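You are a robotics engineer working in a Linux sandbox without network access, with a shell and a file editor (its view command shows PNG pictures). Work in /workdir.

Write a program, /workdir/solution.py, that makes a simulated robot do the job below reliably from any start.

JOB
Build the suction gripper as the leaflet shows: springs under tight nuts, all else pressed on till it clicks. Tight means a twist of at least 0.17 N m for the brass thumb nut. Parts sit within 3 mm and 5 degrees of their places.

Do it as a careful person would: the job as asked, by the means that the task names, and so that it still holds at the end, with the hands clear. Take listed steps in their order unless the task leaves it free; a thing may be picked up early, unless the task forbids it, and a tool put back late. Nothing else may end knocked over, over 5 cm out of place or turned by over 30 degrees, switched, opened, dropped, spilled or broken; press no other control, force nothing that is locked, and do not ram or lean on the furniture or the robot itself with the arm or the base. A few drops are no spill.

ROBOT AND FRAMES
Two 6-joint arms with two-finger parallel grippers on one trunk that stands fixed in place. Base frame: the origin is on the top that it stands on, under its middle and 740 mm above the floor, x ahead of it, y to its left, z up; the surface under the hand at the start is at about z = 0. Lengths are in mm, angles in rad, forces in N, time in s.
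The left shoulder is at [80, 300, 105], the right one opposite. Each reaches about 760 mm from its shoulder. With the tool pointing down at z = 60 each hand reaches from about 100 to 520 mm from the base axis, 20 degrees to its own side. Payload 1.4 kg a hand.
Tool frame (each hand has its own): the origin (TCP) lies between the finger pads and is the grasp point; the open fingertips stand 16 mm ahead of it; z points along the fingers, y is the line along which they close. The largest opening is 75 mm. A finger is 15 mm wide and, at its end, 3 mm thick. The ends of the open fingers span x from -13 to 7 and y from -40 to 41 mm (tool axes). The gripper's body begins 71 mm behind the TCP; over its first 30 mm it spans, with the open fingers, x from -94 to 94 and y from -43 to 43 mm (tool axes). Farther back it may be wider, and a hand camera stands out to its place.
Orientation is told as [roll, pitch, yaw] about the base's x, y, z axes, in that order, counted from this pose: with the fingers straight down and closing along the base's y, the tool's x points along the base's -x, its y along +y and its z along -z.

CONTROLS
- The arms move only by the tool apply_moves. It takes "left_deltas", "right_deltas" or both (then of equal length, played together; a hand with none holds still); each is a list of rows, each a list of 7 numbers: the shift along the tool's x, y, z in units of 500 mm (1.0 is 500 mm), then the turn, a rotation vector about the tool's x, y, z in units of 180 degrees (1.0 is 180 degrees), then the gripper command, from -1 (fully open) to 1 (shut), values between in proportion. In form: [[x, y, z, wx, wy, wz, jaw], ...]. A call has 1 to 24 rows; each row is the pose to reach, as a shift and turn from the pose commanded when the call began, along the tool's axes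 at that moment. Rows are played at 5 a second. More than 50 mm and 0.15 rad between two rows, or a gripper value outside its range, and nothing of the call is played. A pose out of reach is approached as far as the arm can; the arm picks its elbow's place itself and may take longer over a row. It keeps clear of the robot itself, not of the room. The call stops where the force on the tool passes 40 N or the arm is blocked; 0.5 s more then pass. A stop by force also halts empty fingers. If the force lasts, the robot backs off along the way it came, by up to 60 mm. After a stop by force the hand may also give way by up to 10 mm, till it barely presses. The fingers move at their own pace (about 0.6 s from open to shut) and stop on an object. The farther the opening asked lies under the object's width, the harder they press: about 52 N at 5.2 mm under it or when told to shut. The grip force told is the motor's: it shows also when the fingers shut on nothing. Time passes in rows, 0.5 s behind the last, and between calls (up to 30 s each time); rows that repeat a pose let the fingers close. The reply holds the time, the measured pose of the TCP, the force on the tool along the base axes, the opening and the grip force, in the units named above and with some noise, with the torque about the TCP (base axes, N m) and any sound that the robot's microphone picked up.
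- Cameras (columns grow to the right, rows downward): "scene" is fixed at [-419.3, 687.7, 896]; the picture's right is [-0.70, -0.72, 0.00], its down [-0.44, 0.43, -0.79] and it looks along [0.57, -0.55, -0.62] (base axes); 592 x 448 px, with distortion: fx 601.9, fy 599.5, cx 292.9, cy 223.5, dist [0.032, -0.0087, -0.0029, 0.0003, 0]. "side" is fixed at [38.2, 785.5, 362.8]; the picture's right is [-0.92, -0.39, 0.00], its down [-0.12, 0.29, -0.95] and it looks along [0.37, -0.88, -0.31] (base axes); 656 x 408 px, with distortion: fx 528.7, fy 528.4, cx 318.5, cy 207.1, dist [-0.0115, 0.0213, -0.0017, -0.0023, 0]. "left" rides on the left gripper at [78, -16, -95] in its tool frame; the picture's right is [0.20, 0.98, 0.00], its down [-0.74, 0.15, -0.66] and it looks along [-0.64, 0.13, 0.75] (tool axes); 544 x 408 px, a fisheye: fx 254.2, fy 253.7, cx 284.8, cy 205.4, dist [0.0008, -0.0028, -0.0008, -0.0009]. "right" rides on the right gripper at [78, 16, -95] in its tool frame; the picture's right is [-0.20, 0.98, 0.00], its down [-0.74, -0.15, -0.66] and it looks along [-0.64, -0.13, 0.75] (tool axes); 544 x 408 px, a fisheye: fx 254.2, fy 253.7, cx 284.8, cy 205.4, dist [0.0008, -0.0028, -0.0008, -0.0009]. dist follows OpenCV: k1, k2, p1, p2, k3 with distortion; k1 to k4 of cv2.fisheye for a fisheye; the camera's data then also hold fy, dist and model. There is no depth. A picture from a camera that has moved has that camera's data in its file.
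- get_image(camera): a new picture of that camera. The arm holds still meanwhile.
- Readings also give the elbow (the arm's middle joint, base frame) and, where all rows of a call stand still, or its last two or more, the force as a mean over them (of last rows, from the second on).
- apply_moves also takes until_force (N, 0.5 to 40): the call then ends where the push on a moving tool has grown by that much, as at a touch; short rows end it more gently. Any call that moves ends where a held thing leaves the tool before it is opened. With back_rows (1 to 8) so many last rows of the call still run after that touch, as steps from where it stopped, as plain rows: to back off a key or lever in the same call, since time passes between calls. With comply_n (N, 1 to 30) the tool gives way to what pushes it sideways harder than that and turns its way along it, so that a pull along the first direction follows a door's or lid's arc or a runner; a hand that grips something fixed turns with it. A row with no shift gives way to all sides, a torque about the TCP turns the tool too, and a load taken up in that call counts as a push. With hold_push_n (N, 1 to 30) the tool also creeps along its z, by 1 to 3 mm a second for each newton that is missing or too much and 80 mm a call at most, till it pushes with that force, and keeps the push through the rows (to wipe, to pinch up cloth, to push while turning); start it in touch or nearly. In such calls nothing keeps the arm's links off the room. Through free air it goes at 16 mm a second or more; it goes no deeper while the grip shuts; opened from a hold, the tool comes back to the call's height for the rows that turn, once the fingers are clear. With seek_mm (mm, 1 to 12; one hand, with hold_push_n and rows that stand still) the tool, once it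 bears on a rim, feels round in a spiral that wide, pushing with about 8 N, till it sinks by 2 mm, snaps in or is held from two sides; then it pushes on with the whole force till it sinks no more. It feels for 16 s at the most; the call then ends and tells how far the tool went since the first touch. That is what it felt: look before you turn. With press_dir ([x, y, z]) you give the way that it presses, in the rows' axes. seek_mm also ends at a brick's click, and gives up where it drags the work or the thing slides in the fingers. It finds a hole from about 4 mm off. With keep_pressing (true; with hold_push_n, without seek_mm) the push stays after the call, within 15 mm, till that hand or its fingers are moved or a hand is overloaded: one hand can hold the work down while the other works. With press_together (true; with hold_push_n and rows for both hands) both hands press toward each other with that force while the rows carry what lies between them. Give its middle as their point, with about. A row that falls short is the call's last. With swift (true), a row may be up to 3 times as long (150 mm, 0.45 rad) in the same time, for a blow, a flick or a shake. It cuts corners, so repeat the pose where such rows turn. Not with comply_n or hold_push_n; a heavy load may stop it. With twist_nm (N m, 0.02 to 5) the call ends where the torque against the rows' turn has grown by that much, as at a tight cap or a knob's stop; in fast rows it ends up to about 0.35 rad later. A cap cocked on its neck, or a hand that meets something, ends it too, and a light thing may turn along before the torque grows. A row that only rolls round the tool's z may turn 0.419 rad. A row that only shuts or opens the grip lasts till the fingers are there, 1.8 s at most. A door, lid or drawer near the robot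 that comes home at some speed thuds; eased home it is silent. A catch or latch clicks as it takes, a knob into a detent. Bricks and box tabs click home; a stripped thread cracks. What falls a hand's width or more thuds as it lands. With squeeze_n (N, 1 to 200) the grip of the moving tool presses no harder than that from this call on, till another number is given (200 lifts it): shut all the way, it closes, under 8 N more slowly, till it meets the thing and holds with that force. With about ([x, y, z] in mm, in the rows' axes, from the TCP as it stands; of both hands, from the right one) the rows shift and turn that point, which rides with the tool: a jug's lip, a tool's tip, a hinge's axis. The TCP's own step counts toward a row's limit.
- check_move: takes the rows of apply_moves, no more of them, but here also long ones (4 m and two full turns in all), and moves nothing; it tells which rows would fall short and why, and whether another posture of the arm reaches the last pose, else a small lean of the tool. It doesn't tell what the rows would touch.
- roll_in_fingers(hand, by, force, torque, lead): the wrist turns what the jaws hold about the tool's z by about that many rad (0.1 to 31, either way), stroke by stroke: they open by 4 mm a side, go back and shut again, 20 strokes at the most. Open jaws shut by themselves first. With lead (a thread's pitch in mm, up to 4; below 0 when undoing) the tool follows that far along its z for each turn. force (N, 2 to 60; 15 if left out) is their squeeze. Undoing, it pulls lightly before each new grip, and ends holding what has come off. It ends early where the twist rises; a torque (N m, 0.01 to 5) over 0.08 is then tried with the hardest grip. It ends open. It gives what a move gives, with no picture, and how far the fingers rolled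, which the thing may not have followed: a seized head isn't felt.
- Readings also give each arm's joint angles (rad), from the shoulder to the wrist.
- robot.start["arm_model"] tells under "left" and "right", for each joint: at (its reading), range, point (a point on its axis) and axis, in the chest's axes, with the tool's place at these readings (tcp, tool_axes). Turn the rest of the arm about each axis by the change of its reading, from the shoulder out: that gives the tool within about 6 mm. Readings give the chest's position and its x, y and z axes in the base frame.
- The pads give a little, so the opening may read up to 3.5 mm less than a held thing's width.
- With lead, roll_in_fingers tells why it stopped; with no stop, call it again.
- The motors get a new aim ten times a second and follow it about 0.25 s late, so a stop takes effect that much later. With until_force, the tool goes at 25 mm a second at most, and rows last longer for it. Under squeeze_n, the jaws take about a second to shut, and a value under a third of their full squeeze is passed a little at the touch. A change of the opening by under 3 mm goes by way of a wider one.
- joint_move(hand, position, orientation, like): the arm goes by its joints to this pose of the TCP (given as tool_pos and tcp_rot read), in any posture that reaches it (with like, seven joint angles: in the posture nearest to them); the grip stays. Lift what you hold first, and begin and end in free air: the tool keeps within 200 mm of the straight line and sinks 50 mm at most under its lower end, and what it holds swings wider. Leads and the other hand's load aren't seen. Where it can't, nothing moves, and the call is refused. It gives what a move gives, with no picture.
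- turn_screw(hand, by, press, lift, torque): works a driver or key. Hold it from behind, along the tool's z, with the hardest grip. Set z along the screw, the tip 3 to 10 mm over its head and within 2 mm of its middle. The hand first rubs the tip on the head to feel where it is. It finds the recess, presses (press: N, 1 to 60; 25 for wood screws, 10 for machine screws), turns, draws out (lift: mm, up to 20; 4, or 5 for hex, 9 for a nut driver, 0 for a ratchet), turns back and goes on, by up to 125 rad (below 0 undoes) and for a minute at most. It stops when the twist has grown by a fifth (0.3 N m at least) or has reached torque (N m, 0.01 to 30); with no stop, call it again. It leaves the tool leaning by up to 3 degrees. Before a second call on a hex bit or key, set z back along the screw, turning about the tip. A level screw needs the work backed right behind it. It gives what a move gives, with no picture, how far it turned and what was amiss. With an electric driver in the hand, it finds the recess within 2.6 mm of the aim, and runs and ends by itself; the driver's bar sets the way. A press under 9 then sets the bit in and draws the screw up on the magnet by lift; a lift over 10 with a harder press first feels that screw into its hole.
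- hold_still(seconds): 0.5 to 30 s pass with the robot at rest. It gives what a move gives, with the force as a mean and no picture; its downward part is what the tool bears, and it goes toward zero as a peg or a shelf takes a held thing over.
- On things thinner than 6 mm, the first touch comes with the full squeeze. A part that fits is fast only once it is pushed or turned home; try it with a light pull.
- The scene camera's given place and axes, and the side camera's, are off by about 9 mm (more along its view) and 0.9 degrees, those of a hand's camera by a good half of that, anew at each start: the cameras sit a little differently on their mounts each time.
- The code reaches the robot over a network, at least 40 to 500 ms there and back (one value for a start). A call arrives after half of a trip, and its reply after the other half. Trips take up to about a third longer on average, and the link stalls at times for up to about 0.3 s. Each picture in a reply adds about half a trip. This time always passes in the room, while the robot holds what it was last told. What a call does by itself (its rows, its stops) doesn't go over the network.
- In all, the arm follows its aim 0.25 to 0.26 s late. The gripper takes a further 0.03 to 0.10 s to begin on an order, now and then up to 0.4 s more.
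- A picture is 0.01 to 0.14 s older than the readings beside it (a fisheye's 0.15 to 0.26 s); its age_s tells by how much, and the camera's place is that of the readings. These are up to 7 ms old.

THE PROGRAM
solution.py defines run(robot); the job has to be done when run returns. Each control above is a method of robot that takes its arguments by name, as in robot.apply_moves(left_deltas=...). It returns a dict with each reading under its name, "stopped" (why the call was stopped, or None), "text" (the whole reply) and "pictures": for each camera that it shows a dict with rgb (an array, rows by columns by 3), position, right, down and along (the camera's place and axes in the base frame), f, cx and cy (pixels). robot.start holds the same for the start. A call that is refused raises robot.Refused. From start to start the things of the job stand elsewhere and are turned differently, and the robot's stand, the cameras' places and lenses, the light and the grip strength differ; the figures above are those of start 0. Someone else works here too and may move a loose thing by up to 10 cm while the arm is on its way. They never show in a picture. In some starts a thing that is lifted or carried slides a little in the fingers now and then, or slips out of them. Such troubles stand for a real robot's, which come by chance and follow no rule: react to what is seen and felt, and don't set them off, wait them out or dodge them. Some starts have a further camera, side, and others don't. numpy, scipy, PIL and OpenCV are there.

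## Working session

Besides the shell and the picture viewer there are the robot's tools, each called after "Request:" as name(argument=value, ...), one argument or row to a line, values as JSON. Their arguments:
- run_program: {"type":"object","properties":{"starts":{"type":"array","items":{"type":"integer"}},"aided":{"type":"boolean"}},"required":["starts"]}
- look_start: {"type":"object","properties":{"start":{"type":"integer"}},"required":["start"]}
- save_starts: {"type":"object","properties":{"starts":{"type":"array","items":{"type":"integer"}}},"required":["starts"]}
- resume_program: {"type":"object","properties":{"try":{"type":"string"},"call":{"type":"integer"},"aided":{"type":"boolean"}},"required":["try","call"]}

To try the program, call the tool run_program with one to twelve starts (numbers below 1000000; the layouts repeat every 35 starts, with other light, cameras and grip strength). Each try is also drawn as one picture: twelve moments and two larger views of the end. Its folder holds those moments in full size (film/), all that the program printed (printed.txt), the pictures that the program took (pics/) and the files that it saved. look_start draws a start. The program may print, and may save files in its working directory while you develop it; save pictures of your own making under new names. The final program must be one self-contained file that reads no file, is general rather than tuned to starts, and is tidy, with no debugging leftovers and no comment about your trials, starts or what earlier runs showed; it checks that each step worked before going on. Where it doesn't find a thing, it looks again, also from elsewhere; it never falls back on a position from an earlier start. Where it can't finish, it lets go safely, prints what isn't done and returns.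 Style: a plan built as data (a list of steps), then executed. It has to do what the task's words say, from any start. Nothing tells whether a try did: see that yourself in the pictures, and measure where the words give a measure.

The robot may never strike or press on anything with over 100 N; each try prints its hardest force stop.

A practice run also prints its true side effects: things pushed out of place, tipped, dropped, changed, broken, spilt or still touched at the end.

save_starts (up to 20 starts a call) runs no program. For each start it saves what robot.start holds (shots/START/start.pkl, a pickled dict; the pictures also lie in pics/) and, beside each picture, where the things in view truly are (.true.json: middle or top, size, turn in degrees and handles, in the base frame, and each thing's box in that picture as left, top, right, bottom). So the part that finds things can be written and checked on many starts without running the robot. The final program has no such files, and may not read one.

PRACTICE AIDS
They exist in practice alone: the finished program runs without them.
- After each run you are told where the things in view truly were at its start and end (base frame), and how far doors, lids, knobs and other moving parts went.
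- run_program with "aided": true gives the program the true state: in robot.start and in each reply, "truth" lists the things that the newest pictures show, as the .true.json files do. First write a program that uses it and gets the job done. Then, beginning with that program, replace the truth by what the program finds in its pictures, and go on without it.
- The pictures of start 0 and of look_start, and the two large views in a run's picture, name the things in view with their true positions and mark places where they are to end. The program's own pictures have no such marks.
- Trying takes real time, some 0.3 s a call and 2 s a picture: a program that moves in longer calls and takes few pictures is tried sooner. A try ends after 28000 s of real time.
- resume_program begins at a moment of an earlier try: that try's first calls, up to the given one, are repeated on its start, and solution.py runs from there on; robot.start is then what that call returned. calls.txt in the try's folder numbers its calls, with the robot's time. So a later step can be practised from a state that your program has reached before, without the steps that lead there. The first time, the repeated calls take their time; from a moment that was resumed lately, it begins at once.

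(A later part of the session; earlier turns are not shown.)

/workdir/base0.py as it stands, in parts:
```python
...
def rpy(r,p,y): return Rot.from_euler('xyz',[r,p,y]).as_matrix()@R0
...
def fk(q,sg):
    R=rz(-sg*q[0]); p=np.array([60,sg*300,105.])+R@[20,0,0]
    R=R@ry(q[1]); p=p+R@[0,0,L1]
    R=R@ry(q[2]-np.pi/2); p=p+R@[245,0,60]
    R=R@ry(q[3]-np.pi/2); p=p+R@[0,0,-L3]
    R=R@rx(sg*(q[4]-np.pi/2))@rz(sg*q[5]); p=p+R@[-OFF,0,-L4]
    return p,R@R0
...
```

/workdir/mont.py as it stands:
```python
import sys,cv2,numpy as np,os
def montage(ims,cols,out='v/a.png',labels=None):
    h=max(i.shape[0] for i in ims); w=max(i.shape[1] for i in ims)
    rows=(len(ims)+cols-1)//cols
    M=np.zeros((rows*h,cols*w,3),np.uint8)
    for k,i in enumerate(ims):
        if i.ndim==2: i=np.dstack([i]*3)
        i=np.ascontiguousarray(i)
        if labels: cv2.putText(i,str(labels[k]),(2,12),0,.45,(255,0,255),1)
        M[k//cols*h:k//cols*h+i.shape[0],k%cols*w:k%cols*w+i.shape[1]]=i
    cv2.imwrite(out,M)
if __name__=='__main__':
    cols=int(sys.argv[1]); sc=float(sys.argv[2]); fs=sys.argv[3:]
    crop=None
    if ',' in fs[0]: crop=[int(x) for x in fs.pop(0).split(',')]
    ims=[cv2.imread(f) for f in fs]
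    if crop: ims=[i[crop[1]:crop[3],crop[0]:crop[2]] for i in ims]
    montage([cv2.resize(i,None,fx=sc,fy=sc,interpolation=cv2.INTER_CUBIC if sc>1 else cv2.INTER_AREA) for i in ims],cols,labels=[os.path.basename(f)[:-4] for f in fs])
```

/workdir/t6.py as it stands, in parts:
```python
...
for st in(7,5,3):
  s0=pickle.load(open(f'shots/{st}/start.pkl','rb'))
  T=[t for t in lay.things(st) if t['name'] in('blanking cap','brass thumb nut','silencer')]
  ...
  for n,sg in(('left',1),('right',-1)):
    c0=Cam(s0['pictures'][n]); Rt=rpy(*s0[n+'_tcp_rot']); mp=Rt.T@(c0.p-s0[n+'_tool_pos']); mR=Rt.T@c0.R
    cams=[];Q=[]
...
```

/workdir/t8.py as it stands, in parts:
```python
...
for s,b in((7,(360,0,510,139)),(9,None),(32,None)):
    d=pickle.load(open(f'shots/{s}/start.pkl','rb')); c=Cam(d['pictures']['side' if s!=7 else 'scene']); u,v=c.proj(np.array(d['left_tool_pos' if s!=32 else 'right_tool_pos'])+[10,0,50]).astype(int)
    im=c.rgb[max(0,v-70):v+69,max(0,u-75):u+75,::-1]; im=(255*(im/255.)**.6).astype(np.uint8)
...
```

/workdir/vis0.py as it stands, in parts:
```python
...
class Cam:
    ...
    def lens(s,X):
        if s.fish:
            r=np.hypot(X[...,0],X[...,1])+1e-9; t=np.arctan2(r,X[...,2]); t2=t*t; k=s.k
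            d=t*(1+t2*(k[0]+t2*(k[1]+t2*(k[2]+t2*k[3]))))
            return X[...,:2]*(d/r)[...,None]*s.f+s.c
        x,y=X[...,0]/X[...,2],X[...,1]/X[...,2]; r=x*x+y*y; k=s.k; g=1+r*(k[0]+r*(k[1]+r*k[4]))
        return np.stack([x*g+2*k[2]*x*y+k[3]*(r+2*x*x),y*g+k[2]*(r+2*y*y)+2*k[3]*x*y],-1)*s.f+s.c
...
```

View /workdir/v/a.png

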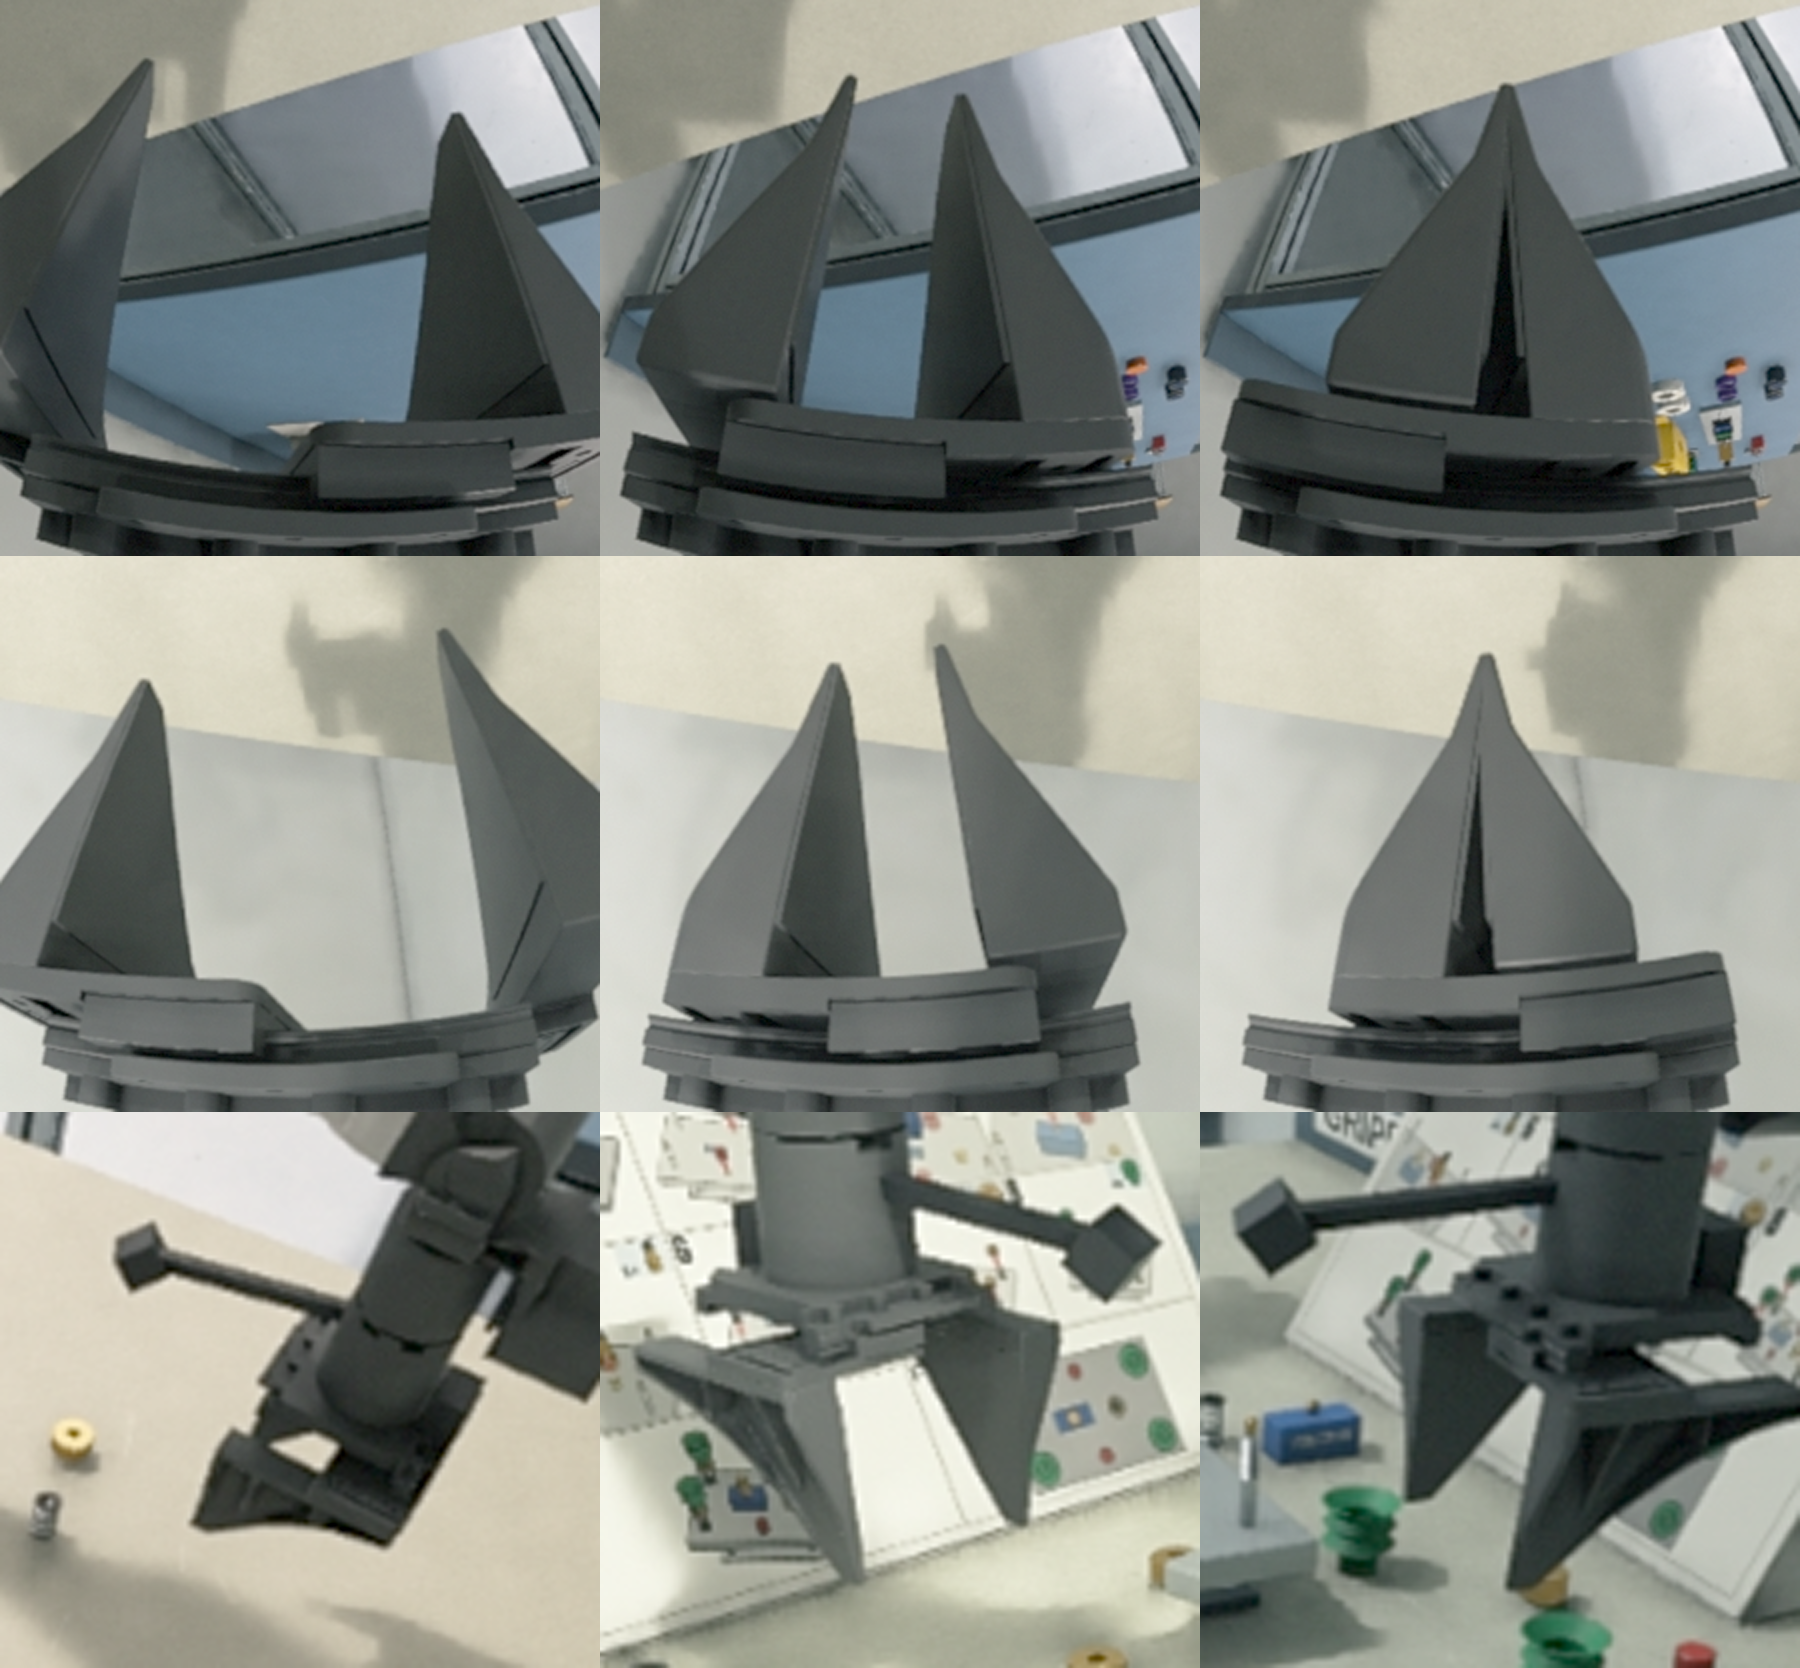

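```bash
cd /workdir; cat >> vis0.py <<'E'
def rv(w): return cv2.Rodrigues(np.array(w,float))[0]
def outline(cam,pieces,spacing=2.0):
    """pieces in camera frame -> 3D pts, pixel, normals"""
    mid=np.concatenate(pieces).mean(0); w=mid/np.linalg.norm(mid); u=np.cross([0,1,0],w); u/=np.linalg.norm(u); B=np.array([u,np.cross(w,u),w]).T
    hulls=[]
    for P in pieces:
        g=P@B; g=g[:,:2]/g[:,2:]*cam.f[0]; i=cv2.convexHull(g.astype(np.float32),returnPoints=False)[:,0]; i=np.r_[i,i[0]]; hulls.append((P[i],g[i]))
    X=[];T=[]
    for k,(P,g) in enumerate(hulls):
        d=np.diff(g,axis=0); l=np.hypot(*d.T); s=np.r_[0,np.cumsum(l)]; n=max(12,int(s[-1]/spacing)); t=(np.arange(n)+.5)*s[-1]/n
        j=np.searchsorted(s,t)-1; a=((t-s[j])/l[j])[:,None]; pts=P[j]+a*(P[j+1]-P[j]); gg=pts@B; gg=gg[:,:2]/gg[:,2:]*cam.f[0]
        gg=gg+.3*np.c_[d[j,1],-d[j,0]]/l[j,None]; keep=np.ones(n,bool)
        for m,(_,h) in enumerate(hulls):
            if m!=k:
                e=np.diff(h,axis=0); keep&=~((e[:,0]*(gg[:,None,1]-h[:-1,1])-e[:,1]*(gg[:,None,0]-h[:-1,0]))>0).all(1)
        X.append(pts[keep]); T.append((P[j+1]-P[j])[keep])
    X=np.concatenate(X); T=np.concatenate(T); uv=cam.lens(X); t=cam.lens(X+1e-3*T)-uv; t/=np.linalg.norm(t,axis=1)[:,None]
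    return X,uv,np.c_[t[:,1],-t[:,0]]
def edges(m,uv,n,R):
    s=np.arange(-R-1,R+1.01,.5); P=(uv[:,None]+n[:,None]*s[:,None]).astype(np.float32)
    v=cv2.remap(m,P[...,0],P[...,1],cv2.INTER_LINEAR); g=v[:,:-3]-v[:,3:]; s=s[:-3]+.75
    k=np.clip(g.argmax(1),1,len(s)-2); i=np.arange(len(k)); a,b,c=g[i,k-1],g[i,k],g[i,k+1]
    return s[k]+.25*np.clip((a-c)/np.minimum(a-2*b+c,-1e-6),-1,1),b*((b>=a)&(b>=c))
E
cat > t9.py <<'E'
from vis0 import *
from mont import montage
import glob,json
np.set_printoptions(precision=2,suppress=True,linewidth=220)
def finger(t,gap,side):
    L=t.reshape(-1,6); S=[np.array([(xf,yi,z),(xf,yf,z),(xb,yb,z),(xb,yi,z)]) for z,xf,xb,yi,yf,yb in L]
    return [(np.vstack([a,b])+[0,gap/2,0])*[1,side,1] for a,b in zip(S,S[1:])]
t0=np.array([16,6,-4,0,2,2, -6,6,-25,0,7,4, -45,6,-60,2,22,6.])
sig=np.array([.01,3,5,1,1,1, 5,3,10,1,3,1, .01,5,15,2,8,1.])
sets=[]
for st in range(35):
    s0=pickle.load(open(f'shots/{st}/start.pkl','rb'))
    for n in('left','right'):
        c=Cam(s0['pictures'][n]); Rt=rpy(*s0[n+'_tcp_rot']); mp=Rt.T@(c.p-s0[n+'_tool_pos']); mR=Rt.T@c.R
        ims=[(c.rgb,75)]
        if st in(1,3,5,7):
            ims+=[(cv2.imread(f)[...,::-1],g) for f,g in zip(sorted(glob.glob(f'runs/006_start{st}/pics/*{n}.png'))[2:6],(50,36,24,16))]
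        ims=[(-cv2.GaussianBlur(i.mean(2).astype(np.float32),(0,0),.7),g) for i,g in ims]
        d=np.zeros(6); m=ims[0][0]; A=[];b=[]
        gx=cv2.Sobel(cv2.GaussianBlur(m,(0,0),1.5),-1,1,0); gy=cv2.Sobel(cv2.GaussianBlur(m,(0,0),1.5),-1,0,1)
        for side in(1,-1):
            X,uv,nn=outline(c,[(p-mp)@mR for p in finger(t0,75,side)]); k=(X@mR.T+mp)[:,2]>-12; uv,nn=uv[k].round().astype(int),nn[k]
            sh=np.mgrid[-40:41,-40:41].reshape(2,-1).T; U=uv[None]+sh[:,None]
            sc=np.minimum(-(gx[U[...,1],U[...,0]]*nn[:,0]+gy[U[...,1],U[...,0]]*nn[:,1]),60).sum(1); s=sh[sc.argmax()]
            tip=np.array([6,side*38,10]); f=lambda e:c.lens((tip-mp-e)@mR); A.append(np.array([f(e)-f(0*e) for e in np.eye(3)]).T); b.append(s)
        d[:3]=np.linalg.lstsq(np.vstack(A),np.concatenate(b),rcond=None)[0]
        c.rgb=None; sets.append([st,n,c,mp,mR,ims,d])
t=t0.copy(); ds=np.array([5,5,5,.008,.008,.008])
for R in(6,5,4,3,3,2,2,2):
    N=18+6*len(sets); H=np.zeros((N,N)); g=np.zeros(N); H[:18,:18]=np.diag(1/sig**2); g[:18]=(t0-t)/sig**2; E=[]
    for si,(st,n,c,mp,mR,ims,d) in enumerate(sets):
        idx=np.r_[:18,18+6*si:24+6*si]; H[idx[18:],idx[18:]]+=1/ds**2; g[idx[18:]]-=d/ds**2
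        for m,gap in ims:
            for side in(1,-1):
                V=lambda t:np.vstack([finger(t,gap,side)[0],finger(t,gap,side)[1][4:]])
                tc=lambda P,d:(P-mp-d[:3])@(rv(d[3:])@mR)
                X,uv,nn=outline(c,[tc(p,d) for p in finger(t,gap,side)],3); Xt=X@(rv(d[3:])@mR).T+mp+d[:3]; k=Xt[:,2]>-40; Xt,uv,nn=Xt[k],uv[k],nn[k]
                e,s=edges(m,uv,nn,R); w=(s>8)/(1+(e/(R/4))**2)*.5
                v=V(t); I,Jx=np.triu_indices(12,1); dd=v[Jx]-v[I]; a=np.clip(((Xt[:,None]-v[I])*dd).sum(2)/((dd**2).sum(1)+1e-9),0,1); b=np.linalg.norm(Xt[:,None]-v[I]-a[...,None]*dd,axis=2).argmin(1); a=a[np.arange(len(b)),b][:,None]
                def F(x): v=V(x[:18]); return (c.lens(tc(v[I[b]]*(1-a)+v[Jx[b]]*a,x[18:]))*nn).sum(1)
                x=np.r_[t,d]; f0=F(x); J=np.array([(F(x+1e-4*u)-f0)/1e-4 for u in np.eye(24)]).T
                H[np.ix_(idx,idx)]+=J.T@(J*w[:,None]); g[idx]+=J.T@(w*e); E.append(np.median(abs(e)))
    x=np.linalg.solve(H,g); t+=x[:18]
    for si,s in enumerate(sets): s[6]=s[6]+x[18+6*si:24+6*si]
    print(R,np.mean(E).round(2),np.max(E).round(2),t)
D=np.array([s[6] for s in sets])*[1,1,1,57.3,57.3,57.3]; print(D.mean(0),D.std(0),abs(D).max(0))
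for s,d in zip(sets,D):
    if s[0] in(3,5,7): print(s[0],s[1],d)
out=[]
for st,n,c,mp,mR,ims,d in sets[14:16]:
    for m,gap in ims[::2]:
        im=cv2.cvtColor(cv2.resize((-m).astype(np.uint8)[130:350,100:440],None,fx=2,fy=2),cv2.COLOR_GRAY2BGR)
        for side in(1,-1):
            for u in outline(c,[(p-mp-d[:3])@(rv(d[3:])@mR) for p in finger(t,gap,side)],4)[1]: cv2.circle(im,tuple(((u-[100,130])*2+.5).round().astype(int)),1,(0,0,255),-1)
        out.append(im)
montage(out[:4],2)
E
timeout 500 python3 t9.py; grep -o "gap [0-9.]* [0-9.]*" runs/006_start7/out.txt | head -10
```

```text
6 1.24 3.19 [ 16.     5.82  -5.92   0.01   2.82   2.    -6.72   5.33 -25.57   0.4    6.94   3.99 -45.     5.74 -61.38   3.14  21.62   6.  ]
5 0.27 2.61 [ 16.     5.82  -6.03   0.     2.88   2.    -7.89   5.47 -26.76   0.53   6.99   4.   -45.     5.91 -61.57   3.24  21.53   6.  ]
4 0.21 2.55 [ 16.     5.84  -6.07  -0.01   2.84   2.    -8.77   5.59 -27.65   0.61   7.14   4.   -45.     5.95 -61.5    3.23  21.55   6.  ]
3 0.19 2.17 [ 16.     5.85  -6.11  -0.01   2.82   2.    -9.42   5.67 -28.26   0.66   7.27   4.   -45.     5.97 -61.44   3.22  21.58   6.  ]
3 0.17 2.26 [ 16.     5.85  -6.12  -0.02   2.81   2.    -9.82   5.73 -28.69   0.7    7.34   4.   -45.     5.95 -61.38   3.21  21.63   6.  ]
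2 0.16 1.77 [ 16.     5.87  -6.14  -0.02   2.79   2.   -10.09   5.78 -28.92   0.72   7.38   4.   -45.     5.97 -61.32   3.19  21.62   6.  ]
2 0.16 1.77 [ 16.     5.86  -6.15  -0.02   2.78   2.   -10.25   5.79 -29.09   0.73   7.42   4.   -45.     5.97 -61.29   3.19  21.62   6.  ]
2 0.15 1.71 [ 16.     5.86  -6.16  -0.02   2.78   2.   -10.36   5.8  -29.21   0.75   7.44   4.   -45.     5.97 -61.25   3.18  21.63   6.  ]
[ 0.06  0.54  0.26 -0.05 -0.01 -0.03] [4.97 3.13 4.4  0.25 0.18 0.2 ] [14.69  6.96  9.47  0.6   0.43  0.58]
3 left [-3.75  3.91  0.08 -0.07  0.15 -0.4 ]
3 right [-14.69   6.12   7.23  -0.52  -0.07   0.22]
5 left [ 8.89 -0.92 -7.54 -0.25  0.25 -0.32]
5 right [-7.29  0.58  5.4  -0.01 -0.12  0.21]
7 left [-6.89  4.08  9.47  0.35  0.05  0.42]
7 right [-1.3   3.67  7.56 -0.16 -0.36 -0.19]
gap 75.1 0.0
gap 75.0 0.1
gap 75.1 0.0
gap 50.2 0.1
gap 35.9 0.1
gap 23.9 0.2
gap 16.0 0.0
gap 0.0 44.3
gap 74.7 0.0
gap 74.7 0.0
```

View /workdir/v/a.png

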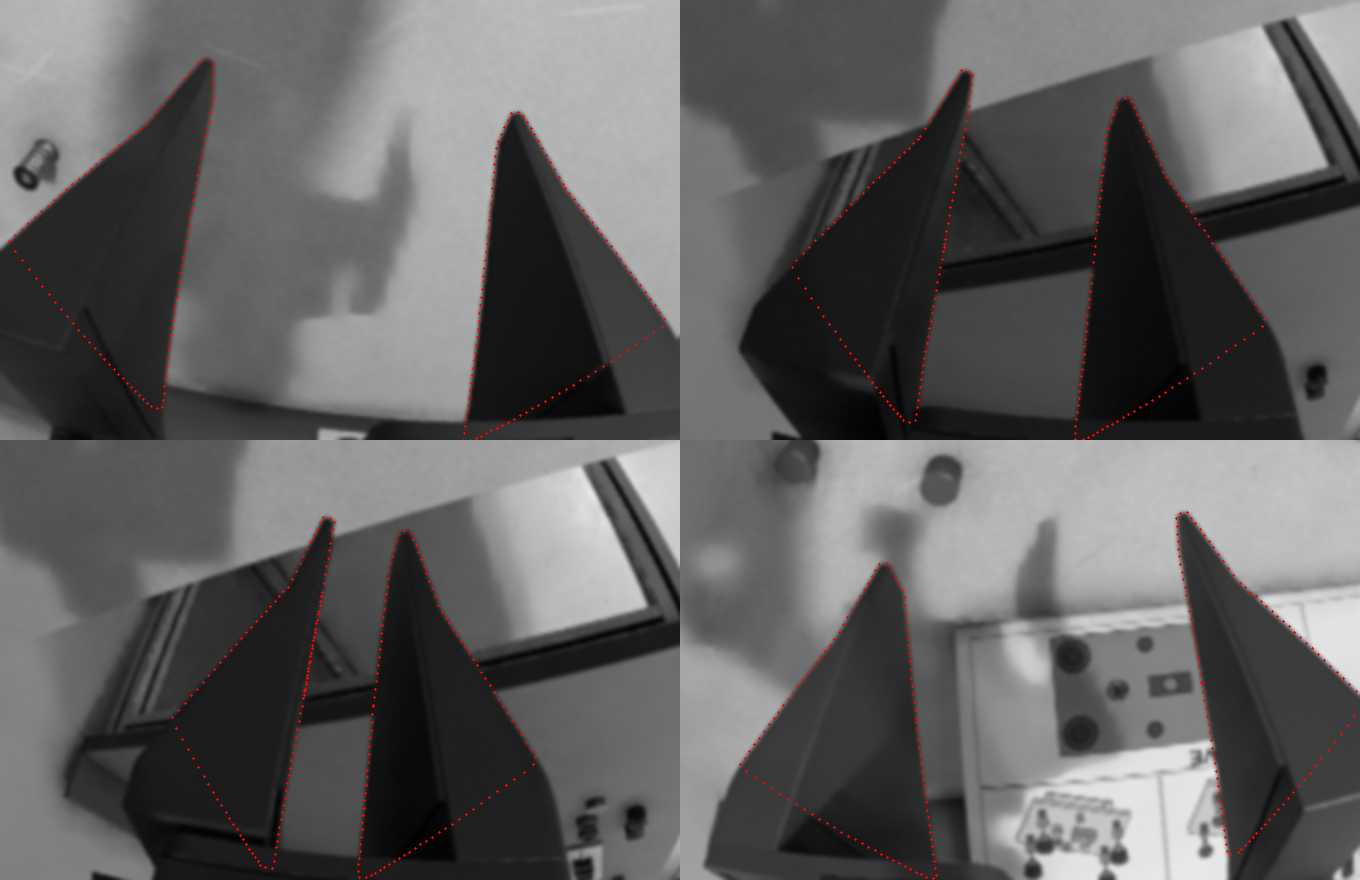

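```bash
cd /workdir; cat > t5.py <<'E'
from vis0 import *
np.set_printoptions(precision=3,suppress=True,linewidth=200)
def jac(q,sg):
    p,R=fk(q,sg); J=[]
    for e in np.eye(6):
        p2,R2=fk(q+1e-5*e,sg); J.append(np.r_[(p2-p)/1000,Rot.from_matrix(R2@R.T).as_rotvec()]/1e-5)
    return np.array(J).T
for f in('006_start7','005_start0'):
 for n,sg in(('left',1),('right',-1)):
  M=[m for m in pickle.load(open(f'runs/{f}/moves.pkl','rb')) if m['arm']==n]
  if not M: continue
  T=np.array([jac(m['q'],sg).T@np.r_[m['F'],m['M']] for m in M]); L=np.array([m['qc']-m['q'] for m in M]); Q=np.array([m['q'] for m in M]); D=np.vstack([Q[:1]*0,np.diff(Q,axis=0)])
  print(f,n)
  for j in range(6):
    A=np.c_[L[:,j],np.ones(len(L))]; c=np.linalg.lstsq(A,T[:,j],rcond=None)[0]
    a,b=L[D[:,j]>.008,j]*1000,L[D[:,j]<-.008,j]*1000
    print(j,c,'res %.3f of %.3f'%((A@c-T[:,j]).std(),T[:,j].std()),'band+ %.1f %.1f  band- %.1f %.1f'%(a.mean(),a.std(),b.mean(),b.std()))
E
timeout 100 python3 t5.py
```

```text
006_start7 left
0 [-9.053  0.033] res 0.199 of 0.210 band+ 9.2 3.3  band- -5.7 1.7
1 [9.009 0.164] res 0.257 of 0.308 band+ 16.7 5.8  band- -24.5 7.3
2 [-33.727   0.048] res 0.238 of 0.578 band+ 15.8 8.5  band- -17.0 7.3
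3 [7.556 0.008] res 0.414 of 0.433 band+ 15.4 14.2  band- -19.7 5.9
4 [-0.511 -0.02 ] res 0.096 of 0.096 band+ 19.1 1.7  band- -14.8 6.3
5 [-0.378  0.021] res 0.066 of 0.066 band+ 14.4 6.6  band- -14.9 3.4
006_start7 right
0 [-9.307 -0.042] res 0.172 of 0.181 band+ 4.6 3.7  band- -6.1 3.5
1 [5.813 0.103] res 0.252 of 0.269 band+ 16.0 5.3  band- -19.5 7.3
2 [-26.981  -0.055] res 0.227 of 0.532 band+ 18.5 4.3  band- -22.4 4.6
3 [ 2.212 -0.044] res 0.361 of 0.363 band+ 16.0 5.2  band- -22.0 3.9
4 [-1.235  0.004] res 0.108 of 0.109 band+ 13.5 6.2  band- -13.8 6.0
5 [-0.922  0.01 ] res 0.048 of 0.050 band+ 14.7 4.5  band- -15.8 6.4
005_start0 right
0 [-14.425   0.037] res 0.181 of 0.210 band+ 5.9 3.6  band- -7.7 2.3
1 [7.281 0.038] res 0.292 of 0.328 band+ 16.6 7.4  band- -22.2 8.3
2 [-25.471   0.042] res 0.385 of 0.652 band+ 17.9 9.4  band- -20.7 6.4
3 [11.029  0.058] res 0.447 of 0.488 band+ 12.7 12.5  band- -20.5 6.6
4 [ 0.363 -0.019] res 0.098 of 0.098 band+ 17.4 0.0  band- -18.7 0.5
5 [-1.056 -0.005] res 0.060 of 0.062 band+ 17.8 10.5  band- -17.9 2.4
```

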